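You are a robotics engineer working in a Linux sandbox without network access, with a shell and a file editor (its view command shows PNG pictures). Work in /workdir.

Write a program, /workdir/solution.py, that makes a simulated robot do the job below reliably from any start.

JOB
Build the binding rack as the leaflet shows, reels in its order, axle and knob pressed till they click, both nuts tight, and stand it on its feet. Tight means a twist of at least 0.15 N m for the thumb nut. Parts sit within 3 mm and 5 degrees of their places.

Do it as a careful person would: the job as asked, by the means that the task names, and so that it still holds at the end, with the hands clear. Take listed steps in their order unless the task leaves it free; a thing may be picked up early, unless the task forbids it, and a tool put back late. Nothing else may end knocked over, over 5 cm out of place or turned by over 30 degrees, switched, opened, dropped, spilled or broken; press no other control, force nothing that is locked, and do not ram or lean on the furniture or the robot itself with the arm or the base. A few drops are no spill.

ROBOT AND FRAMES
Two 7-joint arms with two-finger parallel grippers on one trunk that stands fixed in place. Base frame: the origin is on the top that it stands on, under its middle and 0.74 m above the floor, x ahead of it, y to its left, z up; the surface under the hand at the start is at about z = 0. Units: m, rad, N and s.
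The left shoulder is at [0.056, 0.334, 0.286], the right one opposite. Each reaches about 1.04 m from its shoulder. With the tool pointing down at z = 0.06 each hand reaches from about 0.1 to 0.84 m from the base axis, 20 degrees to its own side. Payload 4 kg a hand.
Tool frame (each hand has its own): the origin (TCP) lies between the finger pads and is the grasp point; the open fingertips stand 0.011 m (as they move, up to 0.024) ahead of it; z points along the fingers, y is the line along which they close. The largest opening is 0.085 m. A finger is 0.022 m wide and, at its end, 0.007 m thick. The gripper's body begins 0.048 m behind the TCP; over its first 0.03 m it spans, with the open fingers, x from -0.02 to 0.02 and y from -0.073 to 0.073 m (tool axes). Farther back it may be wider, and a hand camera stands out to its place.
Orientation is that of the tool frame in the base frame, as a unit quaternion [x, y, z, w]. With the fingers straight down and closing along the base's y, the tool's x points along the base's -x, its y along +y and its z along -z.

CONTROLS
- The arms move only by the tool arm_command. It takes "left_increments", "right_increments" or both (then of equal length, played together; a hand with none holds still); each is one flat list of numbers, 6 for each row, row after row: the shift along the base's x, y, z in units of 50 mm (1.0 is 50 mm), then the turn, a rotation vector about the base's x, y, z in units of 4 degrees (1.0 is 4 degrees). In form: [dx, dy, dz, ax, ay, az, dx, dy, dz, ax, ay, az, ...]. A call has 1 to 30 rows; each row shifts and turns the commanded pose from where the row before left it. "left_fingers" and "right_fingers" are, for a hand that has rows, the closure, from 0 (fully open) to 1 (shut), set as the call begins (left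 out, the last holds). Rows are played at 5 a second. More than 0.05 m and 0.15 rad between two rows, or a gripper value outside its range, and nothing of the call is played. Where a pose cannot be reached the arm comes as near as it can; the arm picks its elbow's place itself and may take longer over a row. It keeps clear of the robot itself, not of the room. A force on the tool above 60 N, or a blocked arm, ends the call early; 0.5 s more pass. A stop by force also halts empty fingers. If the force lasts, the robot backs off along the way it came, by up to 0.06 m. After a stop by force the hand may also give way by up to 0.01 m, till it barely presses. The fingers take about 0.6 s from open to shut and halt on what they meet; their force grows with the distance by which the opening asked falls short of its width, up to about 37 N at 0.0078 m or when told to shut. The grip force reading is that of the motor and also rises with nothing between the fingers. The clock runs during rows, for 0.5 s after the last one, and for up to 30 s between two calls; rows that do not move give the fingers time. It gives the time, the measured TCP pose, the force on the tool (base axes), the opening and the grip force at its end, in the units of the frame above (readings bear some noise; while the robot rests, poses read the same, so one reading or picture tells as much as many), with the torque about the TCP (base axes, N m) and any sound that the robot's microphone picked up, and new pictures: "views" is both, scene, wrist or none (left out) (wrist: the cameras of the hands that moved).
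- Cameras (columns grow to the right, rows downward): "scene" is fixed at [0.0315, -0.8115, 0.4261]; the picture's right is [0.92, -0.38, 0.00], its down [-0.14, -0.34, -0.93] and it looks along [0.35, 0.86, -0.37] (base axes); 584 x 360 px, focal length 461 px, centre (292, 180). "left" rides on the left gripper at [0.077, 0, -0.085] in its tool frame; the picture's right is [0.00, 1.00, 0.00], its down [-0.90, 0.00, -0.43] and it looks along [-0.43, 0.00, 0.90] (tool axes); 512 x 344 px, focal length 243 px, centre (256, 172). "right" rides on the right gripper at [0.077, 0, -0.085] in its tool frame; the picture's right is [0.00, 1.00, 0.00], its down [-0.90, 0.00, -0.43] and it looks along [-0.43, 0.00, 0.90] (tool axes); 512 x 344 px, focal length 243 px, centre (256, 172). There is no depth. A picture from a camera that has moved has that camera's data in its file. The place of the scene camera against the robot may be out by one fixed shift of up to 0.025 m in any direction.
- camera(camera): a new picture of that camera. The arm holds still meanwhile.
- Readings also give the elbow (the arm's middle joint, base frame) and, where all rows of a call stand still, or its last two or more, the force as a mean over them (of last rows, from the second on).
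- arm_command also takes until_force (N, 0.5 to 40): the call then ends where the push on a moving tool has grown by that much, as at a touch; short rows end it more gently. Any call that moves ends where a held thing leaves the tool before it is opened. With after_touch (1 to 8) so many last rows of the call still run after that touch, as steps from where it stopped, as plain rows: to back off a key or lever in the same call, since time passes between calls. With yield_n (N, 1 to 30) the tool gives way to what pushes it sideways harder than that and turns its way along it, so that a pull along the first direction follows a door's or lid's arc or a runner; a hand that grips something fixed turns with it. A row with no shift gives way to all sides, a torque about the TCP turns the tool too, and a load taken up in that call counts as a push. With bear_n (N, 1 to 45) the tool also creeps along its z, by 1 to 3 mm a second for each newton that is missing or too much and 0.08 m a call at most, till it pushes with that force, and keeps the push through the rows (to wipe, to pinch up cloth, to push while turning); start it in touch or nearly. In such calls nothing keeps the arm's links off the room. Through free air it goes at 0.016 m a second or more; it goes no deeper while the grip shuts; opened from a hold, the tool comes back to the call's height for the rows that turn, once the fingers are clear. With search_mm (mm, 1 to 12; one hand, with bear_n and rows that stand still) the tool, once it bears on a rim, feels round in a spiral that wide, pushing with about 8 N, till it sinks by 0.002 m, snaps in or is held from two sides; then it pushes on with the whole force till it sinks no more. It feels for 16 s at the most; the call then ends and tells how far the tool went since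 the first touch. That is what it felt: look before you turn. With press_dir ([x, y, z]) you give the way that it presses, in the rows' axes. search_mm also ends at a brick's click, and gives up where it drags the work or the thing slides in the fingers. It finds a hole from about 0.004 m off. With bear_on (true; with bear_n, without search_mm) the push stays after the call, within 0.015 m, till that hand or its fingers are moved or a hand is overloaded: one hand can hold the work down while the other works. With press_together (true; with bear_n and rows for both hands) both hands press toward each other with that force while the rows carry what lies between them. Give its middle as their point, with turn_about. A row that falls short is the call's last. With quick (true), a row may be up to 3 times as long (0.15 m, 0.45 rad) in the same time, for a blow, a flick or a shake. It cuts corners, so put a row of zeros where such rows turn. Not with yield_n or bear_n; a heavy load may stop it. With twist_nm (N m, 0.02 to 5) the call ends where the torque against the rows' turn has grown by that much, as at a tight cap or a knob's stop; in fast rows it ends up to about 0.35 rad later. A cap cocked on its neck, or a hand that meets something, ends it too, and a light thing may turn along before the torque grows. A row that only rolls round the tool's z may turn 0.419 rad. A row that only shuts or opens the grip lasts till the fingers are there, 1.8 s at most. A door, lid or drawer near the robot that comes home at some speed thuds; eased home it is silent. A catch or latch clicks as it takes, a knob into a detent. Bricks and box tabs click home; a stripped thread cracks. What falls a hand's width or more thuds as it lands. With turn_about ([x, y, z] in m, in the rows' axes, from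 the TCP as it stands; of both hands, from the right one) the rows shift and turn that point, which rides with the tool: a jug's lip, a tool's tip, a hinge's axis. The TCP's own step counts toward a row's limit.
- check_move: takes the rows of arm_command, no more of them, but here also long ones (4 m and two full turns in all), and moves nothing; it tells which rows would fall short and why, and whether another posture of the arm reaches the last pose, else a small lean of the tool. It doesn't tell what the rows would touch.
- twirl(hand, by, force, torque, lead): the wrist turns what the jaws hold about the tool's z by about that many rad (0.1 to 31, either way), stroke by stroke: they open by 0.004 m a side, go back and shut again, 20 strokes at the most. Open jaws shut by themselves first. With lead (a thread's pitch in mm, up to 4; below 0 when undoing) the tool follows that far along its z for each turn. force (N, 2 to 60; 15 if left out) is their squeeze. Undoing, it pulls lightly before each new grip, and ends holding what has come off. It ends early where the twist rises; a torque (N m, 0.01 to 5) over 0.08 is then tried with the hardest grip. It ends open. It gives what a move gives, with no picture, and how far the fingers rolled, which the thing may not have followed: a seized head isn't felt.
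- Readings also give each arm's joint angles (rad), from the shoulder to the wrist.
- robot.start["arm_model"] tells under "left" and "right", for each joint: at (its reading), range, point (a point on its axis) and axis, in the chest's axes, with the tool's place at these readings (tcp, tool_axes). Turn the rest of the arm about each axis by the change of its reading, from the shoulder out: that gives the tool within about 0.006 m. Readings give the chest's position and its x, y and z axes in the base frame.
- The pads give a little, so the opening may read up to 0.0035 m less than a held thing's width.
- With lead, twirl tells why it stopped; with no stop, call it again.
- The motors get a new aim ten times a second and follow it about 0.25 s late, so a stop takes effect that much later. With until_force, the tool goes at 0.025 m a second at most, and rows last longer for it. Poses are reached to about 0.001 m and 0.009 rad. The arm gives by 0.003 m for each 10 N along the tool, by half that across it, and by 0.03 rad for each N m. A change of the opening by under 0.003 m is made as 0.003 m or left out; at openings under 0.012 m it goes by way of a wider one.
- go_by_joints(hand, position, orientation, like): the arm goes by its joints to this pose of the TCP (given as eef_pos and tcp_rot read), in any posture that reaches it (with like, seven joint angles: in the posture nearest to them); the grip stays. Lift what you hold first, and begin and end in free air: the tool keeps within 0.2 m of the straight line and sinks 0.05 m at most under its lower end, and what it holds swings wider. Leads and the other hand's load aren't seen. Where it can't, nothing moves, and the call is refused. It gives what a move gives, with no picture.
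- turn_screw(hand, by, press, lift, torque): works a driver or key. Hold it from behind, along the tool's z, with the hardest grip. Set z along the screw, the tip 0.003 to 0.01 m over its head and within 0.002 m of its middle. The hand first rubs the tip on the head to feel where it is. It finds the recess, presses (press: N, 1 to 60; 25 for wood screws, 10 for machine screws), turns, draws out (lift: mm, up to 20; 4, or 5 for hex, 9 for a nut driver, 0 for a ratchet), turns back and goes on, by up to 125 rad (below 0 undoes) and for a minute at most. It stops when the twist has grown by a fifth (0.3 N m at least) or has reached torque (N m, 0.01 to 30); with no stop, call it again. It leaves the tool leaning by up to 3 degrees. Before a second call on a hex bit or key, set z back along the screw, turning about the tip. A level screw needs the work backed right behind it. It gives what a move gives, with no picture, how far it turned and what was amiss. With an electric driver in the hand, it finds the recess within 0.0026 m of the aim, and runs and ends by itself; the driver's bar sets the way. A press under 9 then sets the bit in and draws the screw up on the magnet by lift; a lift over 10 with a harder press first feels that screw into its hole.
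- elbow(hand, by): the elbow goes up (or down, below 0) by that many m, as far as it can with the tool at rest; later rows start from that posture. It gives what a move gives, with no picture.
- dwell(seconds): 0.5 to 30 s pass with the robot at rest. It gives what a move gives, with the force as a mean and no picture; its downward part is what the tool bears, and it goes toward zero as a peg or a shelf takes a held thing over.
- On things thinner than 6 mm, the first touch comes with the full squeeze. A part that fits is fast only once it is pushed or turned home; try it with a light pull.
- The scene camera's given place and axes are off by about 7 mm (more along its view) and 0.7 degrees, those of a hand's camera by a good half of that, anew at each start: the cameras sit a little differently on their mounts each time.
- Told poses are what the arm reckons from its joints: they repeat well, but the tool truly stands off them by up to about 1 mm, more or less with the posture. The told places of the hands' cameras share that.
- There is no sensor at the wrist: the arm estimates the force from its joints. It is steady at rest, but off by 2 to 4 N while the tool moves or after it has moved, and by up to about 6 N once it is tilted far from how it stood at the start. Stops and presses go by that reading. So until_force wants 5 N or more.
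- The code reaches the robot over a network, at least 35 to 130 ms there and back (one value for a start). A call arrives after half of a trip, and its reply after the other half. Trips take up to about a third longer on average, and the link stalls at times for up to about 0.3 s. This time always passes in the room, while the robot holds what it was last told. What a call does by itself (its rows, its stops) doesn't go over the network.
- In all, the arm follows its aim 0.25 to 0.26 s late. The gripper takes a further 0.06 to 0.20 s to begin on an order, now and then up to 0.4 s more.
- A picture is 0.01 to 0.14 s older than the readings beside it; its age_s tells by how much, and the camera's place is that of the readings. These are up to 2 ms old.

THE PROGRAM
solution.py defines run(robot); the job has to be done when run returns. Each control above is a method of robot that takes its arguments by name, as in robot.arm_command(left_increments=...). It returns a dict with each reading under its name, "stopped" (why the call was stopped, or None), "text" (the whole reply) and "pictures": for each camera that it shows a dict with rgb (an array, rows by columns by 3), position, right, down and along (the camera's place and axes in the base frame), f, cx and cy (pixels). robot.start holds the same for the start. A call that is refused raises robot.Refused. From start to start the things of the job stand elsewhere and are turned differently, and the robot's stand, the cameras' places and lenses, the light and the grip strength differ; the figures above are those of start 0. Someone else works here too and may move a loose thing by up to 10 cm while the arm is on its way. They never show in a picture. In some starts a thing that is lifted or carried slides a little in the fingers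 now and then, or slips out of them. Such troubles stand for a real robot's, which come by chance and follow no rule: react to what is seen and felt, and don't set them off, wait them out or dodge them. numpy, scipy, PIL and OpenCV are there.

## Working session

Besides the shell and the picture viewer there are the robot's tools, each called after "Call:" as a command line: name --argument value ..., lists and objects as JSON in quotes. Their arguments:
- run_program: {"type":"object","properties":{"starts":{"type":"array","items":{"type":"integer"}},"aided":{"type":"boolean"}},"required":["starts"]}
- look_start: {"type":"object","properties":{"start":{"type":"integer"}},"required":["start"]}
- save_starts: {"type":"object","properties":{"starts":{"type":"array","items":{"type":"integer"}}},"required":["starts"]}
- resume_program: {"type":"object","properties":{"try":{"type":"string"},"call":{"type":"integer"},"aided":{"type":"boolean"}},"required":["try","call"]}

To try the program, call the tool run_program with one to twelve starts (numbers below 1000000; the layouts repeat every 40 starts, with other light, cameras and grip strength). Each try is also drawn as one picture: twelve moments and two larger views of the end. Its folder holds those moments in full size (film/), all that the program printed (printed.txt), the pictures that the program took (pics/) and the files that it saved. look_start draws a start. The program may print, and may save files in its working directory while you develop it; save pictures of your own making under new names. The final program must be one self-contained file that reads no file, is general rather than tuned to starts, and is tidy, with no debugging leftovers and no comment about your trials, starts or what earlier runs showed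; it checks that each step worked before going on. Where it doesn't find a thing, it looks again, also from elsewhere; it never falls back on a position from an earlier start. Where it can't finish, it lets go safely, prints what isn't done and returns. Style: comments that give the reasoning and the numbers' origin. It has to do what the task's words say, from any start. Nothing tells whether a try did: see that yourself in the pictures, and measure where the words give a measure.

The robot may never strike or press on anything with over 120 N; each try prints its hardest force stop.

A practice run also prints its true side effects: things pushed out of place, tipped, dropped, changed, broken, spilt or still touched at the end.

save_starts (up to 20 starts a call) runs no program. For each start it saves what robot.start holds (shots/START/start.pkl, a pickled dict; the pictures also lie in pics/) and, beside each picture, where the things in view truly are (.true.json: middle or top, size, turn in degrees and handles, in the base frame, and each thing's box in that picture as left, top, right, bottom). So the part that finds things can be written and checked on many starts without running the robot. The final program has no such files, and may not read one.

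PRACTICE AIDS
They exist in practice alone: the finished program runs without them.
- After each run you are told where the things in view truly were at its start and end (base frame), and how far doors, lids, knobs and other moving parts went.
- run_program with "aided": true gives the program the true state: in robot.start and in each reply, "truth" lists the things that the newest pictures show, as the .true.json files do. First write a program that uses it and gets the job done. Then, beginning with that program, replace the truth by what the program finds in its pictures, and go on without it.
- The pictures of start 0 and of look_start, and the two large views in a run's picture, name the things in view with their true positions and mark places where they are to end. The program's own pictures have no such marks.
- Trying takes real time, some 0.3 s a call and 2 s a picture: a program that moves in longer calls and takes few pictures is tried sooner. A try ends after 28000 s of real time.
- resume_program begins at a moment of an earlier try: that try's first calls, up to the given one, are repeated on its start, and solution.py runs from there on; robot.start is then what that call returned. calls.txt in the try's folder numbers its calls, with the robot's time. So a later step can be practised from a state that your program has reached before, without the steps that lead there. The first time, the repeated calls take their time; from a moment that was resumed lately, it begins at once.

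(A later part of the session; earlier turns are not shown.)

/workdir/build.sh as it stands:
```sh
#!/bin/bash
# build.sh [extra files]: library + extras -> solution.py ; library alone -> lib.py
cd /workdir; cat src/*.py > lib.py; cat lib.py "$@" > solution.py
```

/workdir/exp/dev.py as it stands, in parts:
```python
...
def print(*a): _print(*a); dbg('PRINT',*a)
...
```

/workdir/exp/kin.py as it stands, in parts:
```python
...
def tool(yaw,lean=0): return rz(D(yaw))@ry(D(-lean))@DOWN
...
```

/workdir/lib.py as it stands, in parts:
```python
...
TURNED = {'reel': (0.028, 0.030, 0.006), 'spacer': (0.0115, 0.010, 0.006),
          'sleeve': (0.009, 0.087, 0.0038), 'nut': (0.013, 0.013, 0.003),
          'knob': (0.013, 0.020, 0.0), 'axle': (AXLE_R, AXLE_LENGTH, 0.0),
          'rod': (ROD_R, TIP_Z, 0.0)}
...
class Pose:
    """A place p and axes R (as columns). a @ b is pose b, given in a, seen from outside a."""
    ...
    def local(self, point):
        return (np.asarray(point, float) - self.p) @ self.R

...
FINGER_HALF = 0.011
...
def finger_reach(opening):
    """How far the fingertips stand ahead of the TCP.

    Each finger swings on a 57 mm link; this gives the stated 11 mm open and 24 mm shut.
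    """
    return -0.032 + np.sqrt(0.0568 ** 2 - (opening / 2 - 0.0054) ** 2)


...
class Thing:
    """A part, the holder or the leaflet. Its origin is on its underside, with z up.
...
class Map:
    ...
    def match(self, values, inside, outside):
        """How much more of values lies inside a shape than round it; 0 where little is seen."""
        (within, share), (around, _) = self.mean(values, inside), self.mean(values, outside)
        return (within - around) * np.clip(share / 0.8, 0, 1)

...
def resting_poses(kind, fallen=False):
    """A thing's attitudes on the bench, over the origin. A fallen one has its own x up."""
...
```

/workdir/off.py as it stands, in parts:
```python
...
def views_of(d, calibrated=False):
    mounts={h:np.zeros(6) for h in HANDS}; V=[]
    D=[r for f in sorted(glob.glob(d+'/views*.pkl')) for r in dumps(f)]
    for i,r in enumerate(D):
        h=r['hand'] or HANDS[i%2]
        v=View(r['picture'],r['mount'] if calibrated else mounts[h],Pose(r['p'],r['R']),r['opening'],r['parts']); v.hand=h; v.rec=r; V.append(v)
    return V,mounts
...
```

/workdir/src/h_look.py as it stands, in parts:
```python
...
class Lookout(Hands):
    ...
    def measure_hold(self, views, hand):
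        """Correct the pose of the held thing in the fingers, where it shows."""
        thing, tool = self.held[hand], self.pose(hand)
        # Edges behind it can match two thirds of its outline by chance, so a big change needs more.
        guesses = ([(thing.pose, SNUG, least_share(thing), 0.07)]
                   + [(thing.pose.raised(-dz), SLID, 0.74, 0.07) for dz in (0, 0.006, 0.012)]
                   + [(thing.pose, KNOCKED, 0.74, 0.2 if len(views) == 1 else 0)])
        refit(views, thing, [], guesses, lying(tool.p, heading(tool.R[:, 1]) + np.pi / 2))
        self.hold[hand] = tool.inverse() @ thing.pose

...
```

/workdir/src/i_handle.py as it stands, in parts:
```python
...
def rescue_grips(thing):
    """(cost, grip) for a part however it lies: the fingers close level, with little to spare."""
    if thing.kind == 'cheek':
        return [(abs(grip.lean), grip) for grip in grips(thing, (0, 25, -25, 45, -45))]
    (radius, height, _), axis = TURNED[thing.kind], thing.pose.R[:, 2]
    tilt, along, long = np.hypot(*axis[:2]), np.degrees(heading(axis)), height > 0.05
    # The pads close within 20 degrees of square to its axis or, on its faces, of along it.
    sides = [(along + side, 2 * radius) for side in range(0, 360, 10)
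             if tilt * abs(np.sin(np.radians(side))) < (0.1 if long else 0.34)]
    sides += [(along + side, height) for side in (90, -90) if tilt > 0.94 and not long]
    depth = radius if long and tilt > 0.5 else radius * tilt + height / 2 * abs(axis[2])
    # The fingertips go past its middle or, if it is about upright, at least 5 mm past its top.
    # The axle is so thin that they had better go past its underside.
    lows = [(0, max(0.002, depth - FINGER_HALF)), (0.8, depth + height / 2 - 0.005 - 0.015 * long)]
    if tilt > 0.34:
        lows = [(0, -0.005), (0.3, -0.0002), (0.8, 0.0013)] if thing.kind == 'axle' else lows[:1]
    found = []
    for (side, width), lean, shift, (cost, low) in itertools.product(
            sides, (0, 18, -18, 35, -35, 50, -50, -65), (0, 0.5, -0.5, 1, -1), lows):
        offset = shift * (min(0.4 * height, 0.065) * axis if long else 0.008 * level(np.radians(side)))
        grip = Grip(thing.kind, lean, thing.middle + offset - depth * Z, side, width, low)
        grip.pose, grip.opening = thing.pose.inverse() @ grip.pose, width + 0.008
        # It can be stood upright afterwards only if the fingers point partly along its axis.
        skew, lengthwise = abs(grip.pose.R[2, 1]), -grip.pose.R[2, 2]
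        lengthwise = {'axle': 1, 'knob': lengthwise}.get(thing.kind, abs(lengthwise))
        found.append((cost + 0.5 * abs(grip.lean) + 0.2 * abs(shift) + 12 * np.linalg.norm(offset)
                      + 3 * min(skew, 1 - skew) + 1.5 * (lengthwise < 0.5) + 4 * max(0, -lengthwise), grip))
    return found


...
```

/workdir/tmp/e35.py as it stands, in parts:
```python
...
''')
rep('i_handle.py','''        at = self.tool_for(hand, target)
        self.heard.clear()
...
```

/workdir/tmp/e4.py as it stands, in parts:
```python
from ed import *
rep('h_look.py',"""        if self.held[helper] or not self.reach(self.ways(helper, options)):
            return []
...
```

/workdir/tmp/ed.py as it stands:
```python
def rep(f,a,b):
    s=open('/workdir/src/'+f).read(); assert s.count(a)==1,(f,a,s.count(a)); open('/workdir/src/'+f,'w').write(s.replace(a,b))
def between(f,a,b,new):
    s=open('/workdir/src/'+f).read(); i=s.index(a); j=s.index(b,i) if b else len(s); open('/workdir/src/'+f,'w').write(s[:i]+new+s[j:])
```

```bash
cd /workdir && cat > tmp/e1.py <<'E'
from ed import *
rep('h_look.py',"for dz in (0, 0.006, 0.012)]","for dz in np.arange(0, 0.021, 0.004)]")
rep('i_handle.py','''        # It can be stood upright afterwards only if''','''        # It would squirt out unless the pads cover 3 mm of the line that they press on.
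        across, _, ahead = grip.pose.local(np.outer(np.arange(0, height, 0.001), Z)).T
        if width != height and ((abs(across) < FINGER_HALF - 0.001) & (ahead < finger_reach(width) - 0.001)).sum() < 3:
            continue
        # It can be stood upright afterwards only if''')
E
cd tmp && python e1.py && cd .. && ./build.sh exp/dev.py && cat > tmp/t1.py <<'E'
from off import *
import re,glob,sys
class H(Lookout):
    def __init__(s,t,v): s.held={'left':t}; s.hold={}; s.v=v
    def pose(s,h): return s.v.tool
for f in sorted(glob.glob('runs/%s_*/dev.txt'%sys.argv[1])):
    V,_=views_of(f[:-8],True); V={v.rec['n']:v for v in V}
    for l in open(f):
        m=re.match(r'\s+measure_hold v(\[.*?\]) (.*?) None (.*) moved \[(.*?)\] turn \[(.*?)\](.*)',l)
        if not m: continue
        vs=[V[n] for n in eval(m[1])]; v=vs[0]
        T=[Thing(k,Pose(p,R)) for k,nm,p,R,l in v.rec['things'] if nm==m[2]]; t=min(T,key=lambda t:np.linalg.norm(t.middle-v.tool.p))
        mid=t.middle; H(t,v).measure_hold(vs,'left'); new=(t.middle-mid)*1000; old=np.array(m[4].split(),float)
        if np.linalg.norm(new-old)>1 or np.linalg.norm(new)>3: print(f[5:-8],m[1],m[2],'old',old,'new',new.round(1),m[6][:50],flush=True)
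E
(./py tmp/t1.py 035 > tmp/o1.txt 2>&1 &  ./py tmp/t1.py 034 > tmp/o2.txt 2>&1; wait); ./py tmp/t1.py 031; cat tmp/o1.txt tmp/o2.txt
cat > tmp/t2.py <<'E'
from off import *
for k in TURNED:
    if k=='rod': continue
    for f in (False,True):
        for p in resting_poses(k,f)[:1]:
            c=time.process_time(); g=rescue_grips(Thing(k,p)); print(k,f,len(g),'%.2f'%(time.process_time()-c),end=' | ')
E
./py tmp/t2.py
```

```text
031_start103 [116] spacer old [-0.1  0.  -1.9] new [ 0.4  0.4 -1.1]  est-true [-2.1 -1.4 -2.2] tilt 14
031_start103 [119] spacer old [1.5 1.5 2.2] new [1.5 1.5 2.2]  est-true [-0.2 -0.4 -0.1] tilt 14
035_start130 [64] axle old [ -1.2  -0.1 -10.1] new [-1.3 -0.1 -8.5]  est-true [-2.8 -0.3 17.3] tilt 0
035_start130 [85, 88] axle old [  2.1   0.2 -15.6] new [  2.1   0.2 -15.5]  est-true [-0.5 -0.1  0.9] tilt 1
035_start130 [186] red reel old [ -0.4  -0.3 -13.9] new [ -0.4  -0.3 -13.9]  est-true [-0.3  0.2 -0.3] tilt 0
035_start130 [245] yellow reel old [-0. -0. -0.] new [  0.2  -0.2 -17.2]  est-true [-1.   0.9 18. ] tilt 0
035_start130 [279] yellow reel old [0. 0. 0.] new [  0.2  -0.2 -17.3]  est-true [-0.5  0.4 17.3] tilt 0
035_start130 [315] yellow reel old [0. 0. 0.] new [  0.3   0.2 -17.2]  est-true [-0.7  0.3 17.6] tilt 0
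035_start131 [389] sleeve old [ 0.7 -0.2 -0.1] new [ 0.3 -0.3  1. ]  est-true [ 0.4  0.  -0.8] tilt 0
035_start137 [372] sleeve old [ -0.1  -0.2 -19.3] new [ -0.1  -0.2 -19.3]  est-true [ 0.3 -0.6  0.3] tilt 0
035_start140 [528] nut old [-0.4  0.3 -3.3] new [-0.4  0.3 -3.3]  
035_start141 [254] teal reel old [ 0.5 -1.1 -3.6] new [ 0.5 -1.1 -3.6]  est-true [ 0.6 -1.3  1.4] tilt 1
034_start81 [77, 82] axle old [ -0.    0.6 -12.3] new [ -0.    0.6 -12.3]  est-true [0.2 0.6 3.2] tilt 0
034_start85 [44] axle old [-0.2 -0.6 -2.3] new [0. 0. 0.]  est-true [ 0.5 -3.5 -1.6] tilt 0
034_start88 [632] nut old [-0.   0.2 -6.4] new [0. 0. 0.]  
034_start93 [383] sleeve old [ -0.    0.9 -19. ] new [  1.3  -0.7 -22.6]  est-true [-0.2 -0.2  3.5] tilt 2
034_start93 [386] sleeve old [ 1.  -1.5 -3.8] new [ 1.  -1.5 -3.8]  est-true [ 1.1 -2.4 -0.9] tilt 3
034_start96 [42] axle old [-0.2 -0.1 -6.7] new [0. 0. 0.]  est-true [ 0.  -0.9 -6.2] tilt 0
reel False 1656 0.20 | reel True 320 0.02 | spacer False 972 0.17 | spacer True 320 0.02 | sleeve False 2304 0.18 | sleeve True 80 0.01 | nut False 1332 0.19 | nut True 320 0.02 | knob False 1656 0.18 | knob True 320 0.02 | axle False 2304 0.18 | axle True 240 0.02 | 
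```

Call:
run_program --starts '[144,145,146,147,160,161,162,163,164,165,166,167]' --aided true

```text
start 144: the program ran to its end; ended at 1400 s after 864 calls; force stops 0; side effects: none; picture: runs/036_start144/film.png
truly, at the start (base frame, m): rack frame middle [0.401, 0.046, 0.107], turned 101.0 degrees; spacer ring middle [0.139, -0.036, 0.005], turned 109.0 degrees; binding reel middle [0.239, -0.381, 0.015], turned -125.0 degrees; spacer ring middle [0.435, -0.201, 0.005], turned -96.0 degrees; binding reel middle [0.339, -0.238, 0.015], turned -89.0 degrees; spacer ring middle [0.252, 0.013, 0.005], turned 19.0 degrees; binding reel middle [0.393, -0.441, 0.015], turned -76.0 degrees; spacer ring middle [0.362, -0.155, 0.005], turned 136.0 degrees; binding reel middle [0.18, -0.196, 0.015], turned 68.0 degrees; spacer ring middle [0.368, -0.073, 0.005], turned -104.0 degrees; rail sleeve middle [0.445, 0.38, 0.06], turned -69.0 degrees; rail sleeve middle [0.463, 0.333, 0.06], turned -69.0 degrees; rail sleeve middle [0.48, 0.286, 0.06], turned -69.0 degrees; rail sleeve middle [0.498, 0.239, 0.06], turned -69.0 degrees; end cheek middle [0.217, 0.146, 0.007], turned -54.0 degrees; reel axle middle [0.426, 0.429, 0.11], turned -69.0 degrees
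truly, at the end (base frame, m): rack frame middle [0.203, -0.067, 0.059], turned -45.0 degrees; spacer ring middle [0.149, -0.121, 0.092], turned -45.0 degrees; binding reel middle [0.249, -0.021, 0.092], turned -46.0 degrees; spacer ring middle [0.206, -0.064, 0.092], turned 135.0 degrees; binding reel middle [0.22, -0.05, 0.092], turned 135.0 degrees; spacer ring middle [0.263, -0.007, 0.091], turned -55.0 degrees; binding reel middle [0.192, -0.079, 0.092], turned -46.0 degrees; spacer ring middle [0.235, -0.035, 0.091], turned -44.0 degrees; binding reel middle [0.163, -0.107, 0.092], turned -45.0 degrees; spacer ring middle [0.177, -0.093, 0.092], turned 135.0 degrees; rail sleeve middle [0.213, -0.13, 0.019], turned 135.0 degrees; rail sleeve middle [0.139, -0.057, 0.018], turned 135.0 degrees; rail sleeve middle [0.275, -0.069, 0.019], turned -45.0 degrees; rail sleeve middle [0.201, 0.005, 0.019], turned 135.0 degrees; end cheek middle [0.14, -0.129, 0.059], turned -45.0 degrees; reel axle middle [0.202, -0.068, 0.092], turned 135.0 degrees
Mishap: the nut is no longer where it was
The rack is built and stands on its feet.

start 145: the program ran to its end; ended at 1476 s after 868 calls; force stops 0; side effects: none; picture: runs/036_start145/film.png
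truly, at the start (base frame, m): rack frame middle [0.356, -0.011, 0.107], turned -89.0 degrees; spacer ring middle [0.405, -0.357, 0.005], turned 111.0 degrees; spacer ring middle [0.581, 0.169, 0.005], turned -172.0 degrees; binding reel middle [0.321, -0.221, 0.015], turned -142.0 degrees; spacer ring middle [0.376, -0.129, 0.005], turned -71.0 degrees; binding reel middle [0.117, -0.08, 0.015], turned -155.0 degrees; spacer ring middle [0.207, -0.27, 0.005], turned -140.0 degrees; binding reel middle [0.319, -0.36, 0.015], turned 144.0 degrees; spacer ring middle [0.201, -0.429, 0.005], turned 136.0 degrees; rail sleeve middle [0.461, 0.264, 0.06], turned -92.0 degrees; rail sleeve middle [0.46, 0.214, 0.06], turned -92.0 degrees; rail sleeve middle [0.458, 0.164, 0.06], turned -92.0 degrees; rail sleeve middle [0.457, 0.114, 0.06], turned -92.0 degrees; end cheek middle [0.311, 0.179, 0.007], turned 68.0 degrees; reel axle middle [0.463, 0.317, 0.11], turned -92.0 degrees; thumb nut middle [0.543, 0.264, 0.007], turned 164.0 degrees
truly, at the end (base frame, m): rack frame middle [0.164, -0.07, 0.059], turned -46.0 degrees; spacer ring middle [0.197, -0.038, 0.091], turned 134.0 degrees; binding reel middle [0.211, -0.024, 0.091], turned 135.0 degrees; spacer ring middle [0.11, -0.123, 0.091], turned 134.0 degrees; binding reel middle [0.182, -0.053, 0.091], turned -45.0 degrees; spacer ring middle [0.167, -0.067, 0.091], turned -46.0 degrees; binding reel middle [0.153, -0.081, 0.091], turned 131.0 degrees; spacer ring middle [0.139, -0.095, 0.091], turned 128.0 degrees; binding reel middle [0.124, -0.109, 0.091], turned 134.0 degrees; spacer ring middle [0.225, -0.01, 0.091], turned 134.0 degrees; rail sleeve middle [0.164, 0.003, 0.018], turned -46.0 degrees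; rail sleeve middle [0.236, -0.072, 0.018], turned -46.0 degrees; rail sleeve middle [0.174, -0.133, 0.018], turned -46.0 degrees; rail sleeve middle [0.102, -0.059, 0.018], turned -46.0 degrees; end cheek middle [0.102, -0.132, 0.059], turned -46.0 degrees; reel axle middle [0.164, -0.07, 0.092], turned -46.0 degrees
Mishap: the fingers did not close on the spacer
The rack is built and stands on its feet.

start 146: the program ran to its end; ended at 1419 s after 860 calls; force stops 0; side effects: none; picture: runs/036_start146/film.png
truly, at the start (base frame, m): rack frame middle [0.224, -0.052, 0.107], turned -113.0 degrees; spacer ring middle [0.384, -0.161, 0.005], turned 161.0 degrees; binding reel middle [0.439, -0.232, 0.015], turned 95.0 degrees; spacer ring middle [0.451, -0.394, 0.005], turned -88.0 degrees; binding reel middle [0.24, -0.489, 0.015], turned -87.0 degrees; spacer ring middle [0.414, -0.094, 0.005], turned -26.0 degrees; binding reel middle [0.191, -0.303, 0.015], turned 26.0 degrees; spacer ring middle [0.436, -0.453, 0.005], turned -159.0 degrees; binding reel middle [0.335, -0.34, 0.015], turned 84.0 degrees; spacer ring middle [0.431, -0.329, 0.005], turned 16.0 degrees; rail sleeve middle [0.461, 0.316, 0.06], turned -99.0 degrees; rail sleeve middle [0.453, 0.267, 0.06], turned -99.0 degrees; rail sleeve middle [0.445, 0.217, 0.06], turned -99.0 degrees; rail sleeve middle [0.437, 0.168, 0.06], turned -99.0 degrees; end cheek middle [0.234, 0.195, 0.007], turned 164.0 degrees; reel axle middle [0.469, 0.368, 0.11], turned -99.0 degrees
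truly, at the end (base frame, m): rack frame middle [0.203, 0.066, 0.059], turned -135.0 degrees; binding reel middle [0.25, 0.02, 0.091], turned -135.0 degrees; binding reel middle [0.222, 0.049, 0.091], turned -135.0 degrees; binding reel middle [0.192, 0.077, 0.091], turned 45.0 degrees; binding reel middle [0.164, 0.106, 0.091], turned 45.0 degrees; rail sleeve middle [0.14, 0.056, 0.018], turned -135.0 degrees; rail sleeve middle [0.214, 0.129, 0.018], turned -135.0 degrees; rail sleeve middle [0.202, -0.006, 0.018], turned 45.0 degrees; rail sleeve middle [0.276, 0.068, 0.019], turned 45.0 degrees; end cheek middle [0.142, 0.129, 0.059], turned -135.0 degrees; reel axle middle [0.203, 0.067, 0.092], turned -135.0 degrees; thumb nut middle [0.168, 0.175, 0.018], turned -135.0 degrees; thumb nut middle [0.095, 0.101, 0.019], turned 45.0 degrees; axle knob middle [0.129, 0.141, 0.092], turned -135.0 degrees
The rack is built and stands on its feet.

start 147: the program ran to its end; ended at 1339 s after 808 calls; force stops 0; side effects: none; picture: runs/036_start147/film.png
truly, at the start (base frame, m): rack frame middle [0.316, 0.159, 0.107], turned 109.0 degrees; spacer ring middle [0.096, 0.027, 0.005], turned 33.0 degrees; binding reel middle [0.469, -0.267, 0.015], turned -164.0 degrees; spacer ring middle [0.489, -0.076, 0.005], turned -130.0 degrees; binding reel middle [0.343, -0.082, 0.015], turned 58.0 degrees; spacer ring middle [0.452, 0.105, 0.005], turned -47.0 degrees; binding reel middle [0.092, -0.154, 0.015], turned 33.0 degrees; spacer ring middle [0.41, 0.001, 0.005], turned -50.0 degrees; binding reel middle [0.232, -0.283, 0.015], turned -168.0 degrees; spacer ring middle [0.248, 0.019, 0.005], turned 67.0 degrees; rail sleeve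 middle [0.459, 0.325, 0.06], turned -82.0 degrees; rail sleeve middle [0.466, 0.275, 0.06], turned -82.0 degrees; rail sleeve middle [0.473, 0.226, 0.06], turned -82.0 degrees; rail sleeve middle [0.48, 0.176, 0.06], turned -82.0 degrees; end cheek middle [0.258, 0.385, 0.007], turned 84.0 degrees; reel axle middle [0.451, 0.377, 0.11], turned -82.0 degrees
truly, at the end (base frame, m): rack frame middle [0.282, -0.067, 0.059], turned -1.0 degrees; spacer ring middle [0.28, -0.143, 0.091], turned 0.0 degrees; binding reel middle [0.283, -0.002, 0.091], turned -1.0 degrees; spacer ring middle [0.281, -0.103, 0.091], turned 180.0 degrees; binding reel middle [0.282, -0.043, 0.091], turned 0.0 degrees; spacer ring middle [0.282, -0.022, 0.091], turned 180.0 degrees; binding reel middle [0.282, -0.083, 0.091], turned 179.0 degrees; spacer ring middle [0.282, -0.063, 0.091], turned 179.0 degrees; binding reel middle [0.281, -0.123, 0.091], turned 1.0 degrees; spacer ring middle [0.283, 0.018, 0.091], turned -1.0 degrees; rail sleeve middle [0.23, -0.017, 0.018], turned 179.0 degrees; rail sleeve middle [0.335, -0.018, 0.018], turned 179.0 degrees; rail sleeve middle [0.229, -0.104, 0.018], turned 179.0 degrees; rail sleeve middle [0.334, -0.106, 0.018], turned 179.0 degrees; end cheek middle [0.281, -0.155, 0.059], turned -1.0 degrees; reel axle middle [0.282, -0.068, 0.092], turned 179.0 degrees
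The rack is built and stands on its feet.

start 160: the program ran to its end; ended at 1444 s after 896 calls; force stops 0; side effects: none; picture: runs/036_start160/film.png
truly, at the start (base frame, m): rack frame middle [0.291, 0.066, 0.107], turned 92.0 degrees; spacer ring middle [0.42, -0.174, 0.005], turned 16.0 degrees; binding reel middle [0.168, -0.228, 0.015], turned 67.0 degrees; spacer ring middle [0.197, -0.053, 0.005], turned 90.0 degrees; binding reel middle [0.371, -0.259, 0.015], turned -16.0 degrees; spacer ring middle [0.431, -0.421, 0.005], turned 173.0 degrees; binding reel middle [0.155, -0.135, 0.015], turned 23.0 degrees; spacer ring middle [0.408, 0.02, 0.005], turned -145.0 degrees; binding reel middle [0.374, -0.071, 0.015], turned 26.0 degrees; spacer ring middle [0.236, -0.292, 0.005], turned -77.0 degrees; rail sleeve middle [0.474, 0.337, 0.06], turned -89.0 degrees; rail sleeve middle [0.475, 0.287, 0.06], turned -89.0 degrees; rail sleeve middle [0.475, 0.237, 0.06], turned -89.0 degrees; rail sleeve middle [0.476, 0.187, 0.06], turned -89.0 degrees; end cheek middle [0.241, 0.253, 0.007], turned -74.0 degrees; reel axle middle [0.473, 0.39, 0.11], turned -89.0 degrees
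truly, at the end (base frame, m): rack frame middle [0.163, -0.067, 0.059], turned -45.0 degrees; spacer ring middle [0.195, -0.034, 0.091], turned -45.0 degrees; binding reel middle [0.209, -0.02, 0.091], turned -45.0 degrees; spacer ring middle [0.223, -0.006, 0.091], turned 135.0 degrees; binding reel middle [0.18, -0.049, 0.091], turned -44.0 degrees; spacer ring middle [0.138, -0.092, 0.091], turned 135.0 degrees; binding reel middle [0.152, -0.078, 0.091], turned -49.0 degrees; spacer ring middle [0.11, -0.121, 0.091], turned 136.0 degrees; binding reel middle [0.123, -0.106, 0.091], turned -45.0 degrees; spacer ring middle [0.166, -0.064, 0.091], turned -44.0 degrees; rail sleeve middle [0.162, 0.005, 0.018], turned 137.0 degrees; rail sleeve middle [0.1, -0.056, 0.018], turned 135.0 degrees; rail sleeve middle [0.174, -0.13, 0.019], turned 135.0 degrees; rail sleeve middle [0.236, -0.068, 0.019], turned -45.0 degrees; end cheek middle [0.101, -0.129, 0.059], turned -45.0 degrees; reel axle middle [0.162, -0.067, 0.092], turned 136.0 degrees
Mishap: the red reel is no longer where it was
Mishap: the red reel slipped out of the right hand
Mishap: the sleeve slipped out of the left hand
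The rack is built and stands on its feet.

start 161: the program ran to its end; ended at 1451 s after 845 calls; force stops 0; side effects: none; picture: runs/036_start161/film.png
truly, at the start (base frame, m): rack frame middle [0.339, 0.13, 0.107], turned -173.0 degrees; spacer ring middle [-0.019, -0.086, 0.005], turned -150.0 degrees; binding reel middle [0.269, -0.019, 0.015], turned 72.0 degrees; spacer ring middle [0.183, 0.129, 0.005], turned -135.0 degrees; spacer ring middle [0.077, 0.03, 0.005], turned -149.0 degrees; binding reel middle [0.041, -0.227, 0.015], turned -158.0 degrees; spacer ring middle [0.07, -0.156, 0.005], turned -63.0 degrees; binding reel middle [0.155, -0.185, 0.015], turned 110.0 degrees; spacer ring middle [0.366, -0.025, 0.005], turned -150.0 degrees; rail sleeve middle [0.349, 0.42, 0.06], turned -107.0 degrees; rail sleeve middle [0.334, 0.372, 0.06], turned -107.0 degrees; rail sleeve middle [0.319, 0.324, 0.06], turned -107.0 degrees; rail sleeve middle [0.304, 0.276, 0.06], turned -107.0 degrees; end cheek middle [0.173, 0.616, 0.007], turned 167.0 degrees; reel axle middle [0.365, 0.47, 0.11], turned -107.0 degrees; thumb nut middle [-0.039, 0.272, 0.007], turned 180.0 degrees
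truly, at the end (base frame, m): rack frame middle [0.206, -0.019, 0.059], turned -44.0 degrees; binding reel middle [0.252, 0.028, 0.092], turned 135.0 degrees; binding reel middle [0.224, -0.001, 0.092], turned -45.0 degrees; binding reel middle [0.195, -0.03, 0.091], turned 134.0 degrees; binding reel middle [0.167, -0.059, 0.091], turned 135.0 degrees; rail sleeve middle [0.204, 0.053, 0.018], turned -45.0 degrees; rail sleeve middle [0.278, -0.02, 0.019], turned -45.0 degrees; rail sleeve middle [0.143, -0.009, 0.018], turned -45.0 degrees; rail sleeve middle [0.217, -0.082, 0.018], turned -45.0 degrees; end cheek middle [0.145, -0.082, 0.059], turned -44.0 degrees; thumb nut middle [0.098, -0.055, 0.018], turned -44.0 degrees; thumb nut middle [0.172, -0.128, 0.019], turned 136.0 degrees; axle knob middle [0.132, -0.094, 0.092], turned 135.0 degrees; address label middle [0.345, -0.54, 0.075], turned -90.0 degrees; label feeder middle [0.371, -0.54, 0.038], turned -90.0 degrees; chalk box middle [0.223, -0.51, 0.012], turned -93.0 degrees
Mishap: the frame is no longer where it was
The rack is built and stands on its feet.

start 162: the program ran to its end; ended at 2008 s after 1089 calls; force stops 0; side effects: none; picture: runs/036_start162/film.png
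truly, at the start (base frame, m): rack frame middle [0.39, 0.083, 0.107], turned -87.0 degrees; spacer ring middle [0.471, -0.274, 0.005], turned 38.0 degrees; binding reel middle [0.221, -0.153, 0.015], turned 92.0 degrees; spacer ring middle [0.345, -0.116, 0.005], turned 119.0 degrees; binding reel middle [0.214, -0.072, 0.015], turned -110.0 degrees; spacer ring middle [0.484, 0.149, 0.005], turned 7.0 degrees; binding reel middle [0.306, -0.248, 0.015], turned -67.0 degrees; spacer ring middle [0.127, -0.198, 0.005], turned -21.0 degrees; binding reel middle [0.388, -0.256, 0.015], turned 0.0 degrees; spacer ring middle [0.447, -0.173, 0.005], turned 167.0 degrees; rail sleeve middle [0.419, 0.429, 0.06], turned -100.0 degrees; rail sleeve middle [0.41, 0.38, 0.06], turned -100.0 degrees; rail sleeve middle [0.401, 0.33, 0.06], turned -100.0 degrees; rail sleeve middle [0.392, 0.281, 0.06], turned -100.0 degrees; end cheek middle [0.181, 0.111, 0.007], turned -86.0 degrees; reel axle middle [0.429, 0.481, 0.11], turned -100.0 degrees
truly, at the end (base frame, m): rack frame middle [0.246, -0.07, 0.059], turned -44.0 degrees; spacer ring middle [0.278, -0.038, 0.091], turned 136.0 degrees; binding reel middle [0.292, -0.023, 0.091], turned -44.0 degrees; spacer ring middle [0.306, -0.009, 0.091], turned 136.0 degrees; binding reel middle [0.263, -0.053, 0.091], turned -44.0 degrees; spacer ring middle [0.194, -0.125, 0.091], turned 136.0 degrees; binding reel middle [0.236, -0.082, 0.091], turned -44.0 degrees; spacer ring middle [0.222, -0.096, 0.091], turned -44.0 degrees; binding reel middle [0.208, -0.111, 0.091], turned 136.0 degrees; spacer ring middle [0.249, -0.067, 0.091], turned 137.0 degrees; rail sleeve middle [0.259, -0.134, 0.019], turned -44.0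 degrees; rail sleeve middle [0.184, -0.062, 0.018], turned -44.0 degrees; rail sleeve middle [0.318, -0.07, 0.018], turned -44.0 degrees; rail sleeve middle [0.243, 0.002, 0.018], turned 136.0 degrees; end cheek middle [0.186, -0.134, 0.059], turned -44.0 degrees; reel axle middle [0.246, -0.071, 0.092], turned 136.0 degrees
Mishap: the axle slipped out of the left hand
Mishap: the axle slipped out of the left hand
The rack is built and stands on its feet.

start 163: the program ran to its end; ended at 1295 s after 809 calls; force stops 0; side effects: none; picture: runs/036_start163/film.png
truly, at the start (base frame, m): rack frame middle [0.338, 0.154, 0.107], turned -8.0 degrees; spacer ring middle [0.453, 0.211, 0.005], turned 10.0 degrees; spacer ring middle [0.158, -0.254, 0.005], turned -127.0 degrees; binding reel middle [0.342, -0.231, 0.015], turned 154.0 degrees; spacer ring middle [0.189, -0.084, 0.005], turned 37.0 degrees; spacer ring middle [0.374, -0.154, 0.005], turned 88.0 degrees; binding reel middle [0.41, -0.073, 0.015], turned -18.0 degrees; spacer ring middle [0.331, -0.063, 0.005], turned -5.0 degrees; rail sleeve middle [0.401, 0.434, 0.06], turned -84.0 degrees; rail sleeve middle [0.406, 0.384, 0.06], turned -84.0 degrees; rail sleeve middle [0.412, 0.334, 0.06], turned -84.0 degrees; rail sleeve middle [0.417, 0.285, 0.06], turned -84.0 degrees; end cheek middle [0.222, 0.34, 0.007], turned 180.0 degrees; reel axle middle [0.396, 0.487, 0.11], turned -84.0 degrees; thumb nut middle [0.259, 0.461, 0.007], turned 26.0 degrees; thumb nut middle [0.328, 0.559, 0.007], turned 12.0 degrees
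truly, at the end (base frame, m): rack frame middle [0.305, -0.011, 0.059], turned -10.0 degrees; binding reel middle [0.317, 0.053, 0.091], turned -11.0 degrees; spacer ring middle [0.291, -0.085, 0.092], turned 169.0 degrees; binding reel middle [0.309, 0.013, 0.092], turned 170.0 degrees; spacer ring middle [0.313, 0.034, 0.092], turned 169.0 degrees; binding reel middle [0.302, -0.026, 0.092], turned 170.0 degrees; spacer ring middle [0.298, -0.046, 0.092], turned -9.0 degrees; binding reel middle [0.295, -0.066, 0.092], turned -11.0 degrees; spacer ring middle [0.306, -0.007, 0.092], turned -10.0 degrees; rail sleeve middle [0.349, -0.057, 0.019], turned 170.0 degrees; rail sleeve middle [0.247, -0.038, 0.018], turned 170.0 degrees; rail sleeve middle [0.365, 0.028, 0.018], turned 170.0 degrees; rail sleeve middle [0.263, 0.047, 0.018], turned 170.0 degrees; end cheek middle [0.289, -0.097, 0.059], turned -10.0 degrees; reel axle middle [0.305, -0.012, 0.092], turned 170.0 degrees; thumb nut middle [0.337, -0.12, 0.019], turned -10.0 degrees
The rack is built and stands on its feet.

start 164: the program ran to its end; ended at 1347 s after 832 calls; force stops 0; side effects: none; picture: runs/036_start164/film.png
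truly, at the start (base frame, m): rack frame middle [0.374, 0.14, 0.107], turned -10.0 degrees; binding reel middle [0.287, -0.273, 0.015], turned 171.0 degrees; spacer ring middle [0.114, -0.15, 0.005], turned -57.0 degrees; binding reel middle [0.458, -0.226, 0.015], turned 46.0 degrees; spacer ring middle [0.215, 0.043, 0.005], turned 111.0 degrees; binding reel middle [0.149, 0.091, 0.015], turned 10.0 degrees; spacer ring middle [0.331, -0.339, 0.005], turned -90.0 degrees; binding reel middle [0.316, -0.138, 0.015], turned 55.0 degrees; spacer ring middle [0.447, -0.053, 0.005], turned -73.0 degrees; rail sleeve middle [0.514, 0.442, 0.06], turned -97.0 degrees; rail sleeve middle [0.509, 0.392, 0.06], turned -97.0 degrees; rail sleeve middle [0.503, 0.342, 0.06], turned -97.0 degrees; rail sleeve middle [0.497, 0.293, 0.06], turned -97.0 degrees; end cheek middle [0.183, 0.456, 0.007], turned 85.0 degrees; reel axle middle [0.52, 0.494, 0.11], turned -97.0 degrees; thumb nut middle [0.425, 0.488, 0.007], turned -171.0 degrees
truly, at the end (base frame, m): rack frame middle [0.321, -0.014, 0.059], turned -17.0 degrees; spacer ring middle [0.322, -0.01, 0.091], turned 163.0 degrees; binding reel middle [0.339, 0.048, 0.091], turned 163.0 degrees; spacer ring middle [0.31, -0.049, 0.091], turned -17.0 degrees; binding reel middle [0.328, 0.009, 0.091], turned 163.0 degrees; binding reel middle [0.316, -0.03, 0.091], turned -17.0 degrees; spacer ring middle [0.298, -0.087, 0.091], turned 163.0 degrees; binding reel middle [0.304, -0.068, 0.091], turned -17.0 degrees; spacer ring middle [0.334, 0.029, 0.091], turned 163.0 degrees; rail sleeve middle [0.286, 0.048, 0.017], turned -17.0 degrees; rail sleeve middle [0.359, -0.065, 0.018], turned 163.0 degrees; rail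 sleeve middle [0.26, -0.035, 0.018], turned 163.0 degrees; rail sleeve middle [0.385, 0.018, 0.018], turned 163.0 degrees; end cheek middle [0.295, -0.098, 0.059], turned -17.0 degrees; thumb nut middle [0.241, -0.096, 0.018], turned 163.0 degrees; thumb nut middle [0.341, -0.127, 0.019], turned -17.0 degrees
Mishap: the teal reel is no longer where it was
The rack is built and stands on its feet.

start 165: the program ran to its end; ended at 1549 s after 921 calls; force stops 0; side effects: none; picture: runs/036_start165/film.png
truly, at the start (base frame, m): rack frame middle [0.293, -0.08, 0.107], turned -180.0 degrees; spacer ring middle [0.315, -0.192, 0.005], turned -72.0 degrees; binding reel middle [0.359, -0.405, 0.015], turned 13.0 degrees; spacer ring middle [0.402, -0.093, 0.005], turned -153.0 degrees; binding reel middle [0.217, -0.397, 0.015], turned 131.0 degrees; spacer ring middle [0.284, -0.315, 0.005], turned -153.0 degrees; binding reel middle [0.153, -0.281, 0.015], turned -83.0 degrees; spacer ring middle [0.273, -0.246, 0.005], turned -163.0 degrees; binding reel middle [0.385, -0.224, 0.015], turned 21.0 degrees; spacer ring middle [0.301, -0.526, 0.005], turned 168.0 degrees; rail sleeve middle [0.442, 0.262, 0.06], turned -96.0 degrees; rail sleeve middle [0.437, 0.212, 0.06], turned -96.0 degrees; rail sleeve middle [0.431, 0.163, 0.06], turned -96.0 degrees; rail sleeve middle [0.426, 0.113, 0.06], turned -96.0 degrees; end cheek middle [0.126, 0.188, 0.007], turned -155.0 degrees; reel axle middle [0.447, 0.315, 0.11], turned -96.0 degrees
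truly, at the end (base frame, m): rack frame middle [0.163, 0.068, 0.059], turned -134.0 degrees; binding reel middle [0.21, 0.022, 0.092], turned 46.0 degrees; binding reel middle [0.182, 0.05, 0.091], turned -134.0 degrees; binding reel middle [0.124, 0.107, 0.092], turned 46.0 degrees; rail sleeve middle [0.1, 0.056, 0.019], turned -134.0 degrees; rail sleeve middle [0.173, 0.13, 0.018], turned -134.0 degrees; rail sleeve middle [0.162, -0.005, 0.019], turned -134.0 degrees; end cheek middle [0.1, 0.129, 0.059], turned -134.0 degrees; axle knob middle [0.088, 0.142, 0.092], turned -134.0 degrees
Mishap: the left hand was stopped in row 2 (left hand): the held thing left the tool; the commanded pose is now the measured one
Mishap: the frame is no longer where it was
Mishap: the left hand was stopped in row 2 (left hand): the held thing left the tool; the commanded pose is now the measured one
Mishap: the frame has been moved
Mishap: the fingers did not close on the knob
The rack is built and stands on its feet.

start 166: the program ran to its end; ended at 1575 s after 923 calls; force stops 0; side effects: none; picture: runs/036_start166/film.png
truly, at the start (base frame, m): rack frame middle [0.196, 0.331, 0.107], turned 3.0 degrees; spacer ring middle [0.221, -0.211, 0.005], turned -129.0 degrees; binding reel middle [0.078, -0.2, 0.015], turned 10.0 degrees; spacer ring middle [0.386, 0.172, 0.005], turned -102.0 degrees; binding reel middle [0.393, -0.18, 0.015], turned 154.0 degrees; spacer ring middle [0.287, 0.078, 0.005], turned -64.0 degrees; binding reel middle [0.233, -0.124, 0.015], turned -48.0 degrees; spacer ring middle [0.403, -0.343, 0.005], turned -131.0 degrees; binding reel middle [0.395, 0.019, 0.015], turned 11.0 degrees; spacer ring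 middle [0.202, 0.018, 0.005], turned 125.0 degrees; rail sleeve middle [0.415, 0.455, 0.06], turned -89.0 degrees; rail sleeve middle [0.416, 0.405, 0.06], turned -89.0 degrees; rail sleeve middle [0.417, 0.355, 0.06], turned -89.0 degrees; rail sleeve middle [0.418, 0.305, 0.06], turned -89.0 degrees; end cheek middle [0.194, 0.14, 0.007], turned -90.0 degrees; reel axle middle [0.413, 0.508, 0.11], turned -89.0 degrees
truly, at the end (base frame, m): rack frame middle [0.275, 0.134, 0.059], turned -1.0 degrees; spacer ring middle [0.275, 0.098, 0.091], turned 179.0 degrees; binding reel middle [0.276, 0.2, 0.091], turned -1.0 degrees; spacer ring middle [0.276, 0.18, 0.091], turned 0.0 degrees; binding reel middle [0.276, 0.159, 0.091], turned 179.0 degrees; spacer ring middle [0.275, 0.139, 0.091], turned -1.0 degrees; binding reel middle [0.275, 0.118, 0.091], turned -1.0 degrees; spacer ring middle [0.274, 0.058, 0.091], turned 179.0 degrees; binding reel middle [0.274, 0.078, 0.091], turned -1.0 degrees; spacer ring middle [0.277, 0.22, 0.091], turned 179.0 degrees; rail sleeve middle [0.327, 0.096, 0.018], turned 179.0 degrees; rail sleeve middle [0.222, 0.098, 0.018], turned 179.0 degrees; rail sleeve middle [0.329, 0.183, 0.018], turned 179.0 degrees; rail sleeve middle [0.224, 0.185, 0.018], turned 179.0 degrees; end cheek middle [0.273, 0.046, 0.059], turned -1.0 degrees; reel axle middle [0.275, 0.134, 0.092], turned 179.0 degrees
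Mishap: the spacer slipped out of the left hand
Mishap: the nut slipped out of the left hand
The rack is built and stands on its feet.

start 167: the program ran to its end; ended at 1421 s after 863 calls; force stops 0; side effects: none; picture: runs/036_start167/film.png
truly, at the start (base frame, m): rack frame middle [0.259, 0.052, 0.107], turned -90.0 degrees; spacer ring middle [0.324, -0.22, 0.005], turned 36.0 degrees; binding reel middle [0.301, -0.317, 0.015], turned -42.0 degrees; spacer ring middle [0.125, 0.079, 0.005], turned -39.0 degrees; binding reel middle [0.245, -0.09, 0.015], turned -67.0 degrees; spacer ring middle [0.303, 0.227, 0.005], turned -177.0 degrees; binding reel middle [0.094, 0.006, 0.015], turned -71.0 degrees; spacer ring middle [0.032, -0.106, 0.005], turned 134.0 degrees; binding reel middle [0.121, -0.21, 0.015], turned -54.0 degrees; spacer ring middle [0.39, -0.014, 0.005], turned -7.0 degrees; rail sleeve middle [0.4, 0.366, 0.06], turned -77.0 degrees; rail sleeve middle [0.411, 0.317, 0.06], turned -77.0 degrees; rail sleeve middle [0.422, 0.268, 0.06], turned -77.0 degrees; rail sleeve middle [0.433, 0.219, 0.06], turned -77.0 degrees; end cheek middle [0.184, 0.458, 0.007], turned 92.0 degrees; reel axle middle [0.388, 0.417, 0.11], turned -77.0 degrees
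truly, at the end (base frame, m): rack frame middle [0.204, -0.018, 0.059], turned -45.0 degrees; binding reel middle [0.25, 0.029, 0.091], turned -45.0 degrees; binding reel middle [0.222, 0.0, 0.091], turned -45.0 degrees; binding reel middle [0.192, -0.029, 0.091], turned 138.0 degrees; binding reel middle [0.164, -0.057, 0.091], turned -45.0 degrees; rail sleeve middle [0.202, 0.054, 0.018], turned 135.0 degrees; rail sleeve middle [0.275, -0.019, 0.019], turned 135.0 degrees; rail sleeve middle [0.214, -0.081, 0.018], turned -45.0 degrees; rail sleeve middle [0.14, -0.007, 0.018], turned -45.0 degrees; end cheek middle [0.141, -0.08, 0.059], turned -45.0 degrees; thumb nut middle [0.169, -0.126, 0.018], turned -45.0 degrees; thumb nut middle [0.095, -0.053, 0.018], turned 135.0 degrees; axle knob middle [0.129, -0.092, 0.092], turned 135.0 degrees; address label middle [0.345, -0.64, 0.075], turned -90.0 degrees
Mishap: the cheek is no longer where it was
The rack is built and stands on its feet.
```

```bash
cd /workdir && cat build.sh && cat chk.sh && cat ctx.sh && sh chk.sh 036 2>&1 | tail -60
```

```text
#!/bin/bash
# build.sh [extra files]: library + extras -> solution.py ; library alone -> lib.py
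cd /workdir; cat src/*.py > lib.py; cat lib.py "$@" > solution.py
for d in runs/$1_*; do echo "$d $(tail -1 $d/dev.txt) $(grep -o "heard: [a-z ,]*" $d/dev.txt | sort | uniq -c | tr -s ' \n' ' ') $(grep 'wrench -> True' $d/dev.txt | awk '{print $5}' | tr '\n' ' ')"; done
# ctx.sh RUN pattern before after
grep -v "^## ckpt" runs/$1/dev.txt | sed 's/stopped in row.*//' | awk '/==|PRINT|measure|find|OFF|sight|->|until|fingers|heard/' | grep -B$3 -A$4 "PRINT.*$2" | cut -c1-${5:-270}
runs/036_start144 real 3144 s, cpu 67 s  2 heard: snap  6.21 6.18 
runs/036_start145 real 3618 s, cpu 61 s  2 heard: snap  6.11 6.17 
runs/036_start146 real 3272 s, cpu 91 s  2 heard: snap  6.18 6.11 
runs/036_start147 real 3122 s, cpu 59 s  2 heard: snap  6.12 6.18 
runs/036_start160 real 3240 s, cpu 72 s  2 heard: snap 1 heard: thud  6.18 6.21 
runs/036_start161 real 3503 s, cpu 75 s  2 heard: snap  6.18 6.24 
runs/036_start162 real 4090 s, cpu 170 s  2 heard: snap  5.99 6.11 
runs/036_start163 real 2849 s, cpu 50 s  2 heard: snap  6.02 6.05 
runs/036_start164 real 3558 s, cpu 52 s  2 heard: snap  6.14 6.18 
runs/036_start165 real 3588 s, cpu 72 s  2 heard: snap  5.86 5.79 
runs/036_start166 real 3164 s, cpu 71 s  2 heard: snap 1 heard: thud  6.18 6.15 
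runs/036_start167 real 3237 s, cpu 84 s  2 heard: snap  6.18 6.21 
```

```bash
cd /workdir && wc -l src/*.py && ls runs | tail -15 && ls runs/036_start165 | head -50
```

```text
   181 src/a_head.py
   344 src/b_arm.py
   195 src/c_things.py
    97 src/d_view.py
   250 src/e_motion.py
   134 src/f_fit.py
   472 src/g_find.py
   191 src/h_look.py
   352 src/i_handle.py
   233 src/j_rack.py
   355 src/k_job.py
  2804 total
035_start141
035_start142
035_start143
036_start144
036_start145
036_start146
036_start147
036_start160
036_start161
036_start162
036_start163
036_start164
036_start165
036_start166
036_start167
calls.txt
ck_100.pkl
ck_112.pkl
ck_130.pkl
ck_142.pkl
ck_158.pkl
ck_170.pkl
ck_188.pkl
ck_199.pkl
ck_213.pkl
ck_224.pkl
ck_243.pkl
ck_25.pkl
ck_254.pkl
ck_270.pkl
ck_285.pkl
ck_299.pkl
ck_315.pkl
ck_330.pkl
ck_346.pkl
ck_359.pkl
ck_376.pkl
ck_389.pkl
ck_40.pkl
ck_405.pkl
ck_418.pkl
ck_431.pkl
ck_447.pkl
ck_461.pkl
ck_476.pkl
ck_487.pkl
ck_586.pkl
ck_59.pkl
ck_614.pkl
ck_649.pkl
ck_664.pkl
ck_676.pkl
ck_74.pkl
ck_770.pkl
ck_774.pkl
ck_801.pkl
ck_835.pkl
ck_850.pkl
ck_86.pkl
ck_871.pkl
ck_893.pkl
dev.txt
film
film.png
pics
```

```bash
cd /workdir && cat runs/036_start165/printed.txt | cut -c1-250 | head -30; sh ctx.sh 036_start165 "held thing left" 14 14 240 | head -120
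```

```text
Mishap: the left hand was stopped in row 2 (left hand): the held thing left the tool; the commanded pose is now the measured one
Mishap: the frame is no longer where it was
Mishap: the left hand was stopped in row 2 (left hand): the held thing left the tool; the commanded pose is now the measured one
Mishap: the frame has been moved
Mishap: the fingers did not close on the knob
The rack is built and stands on its feet.
```

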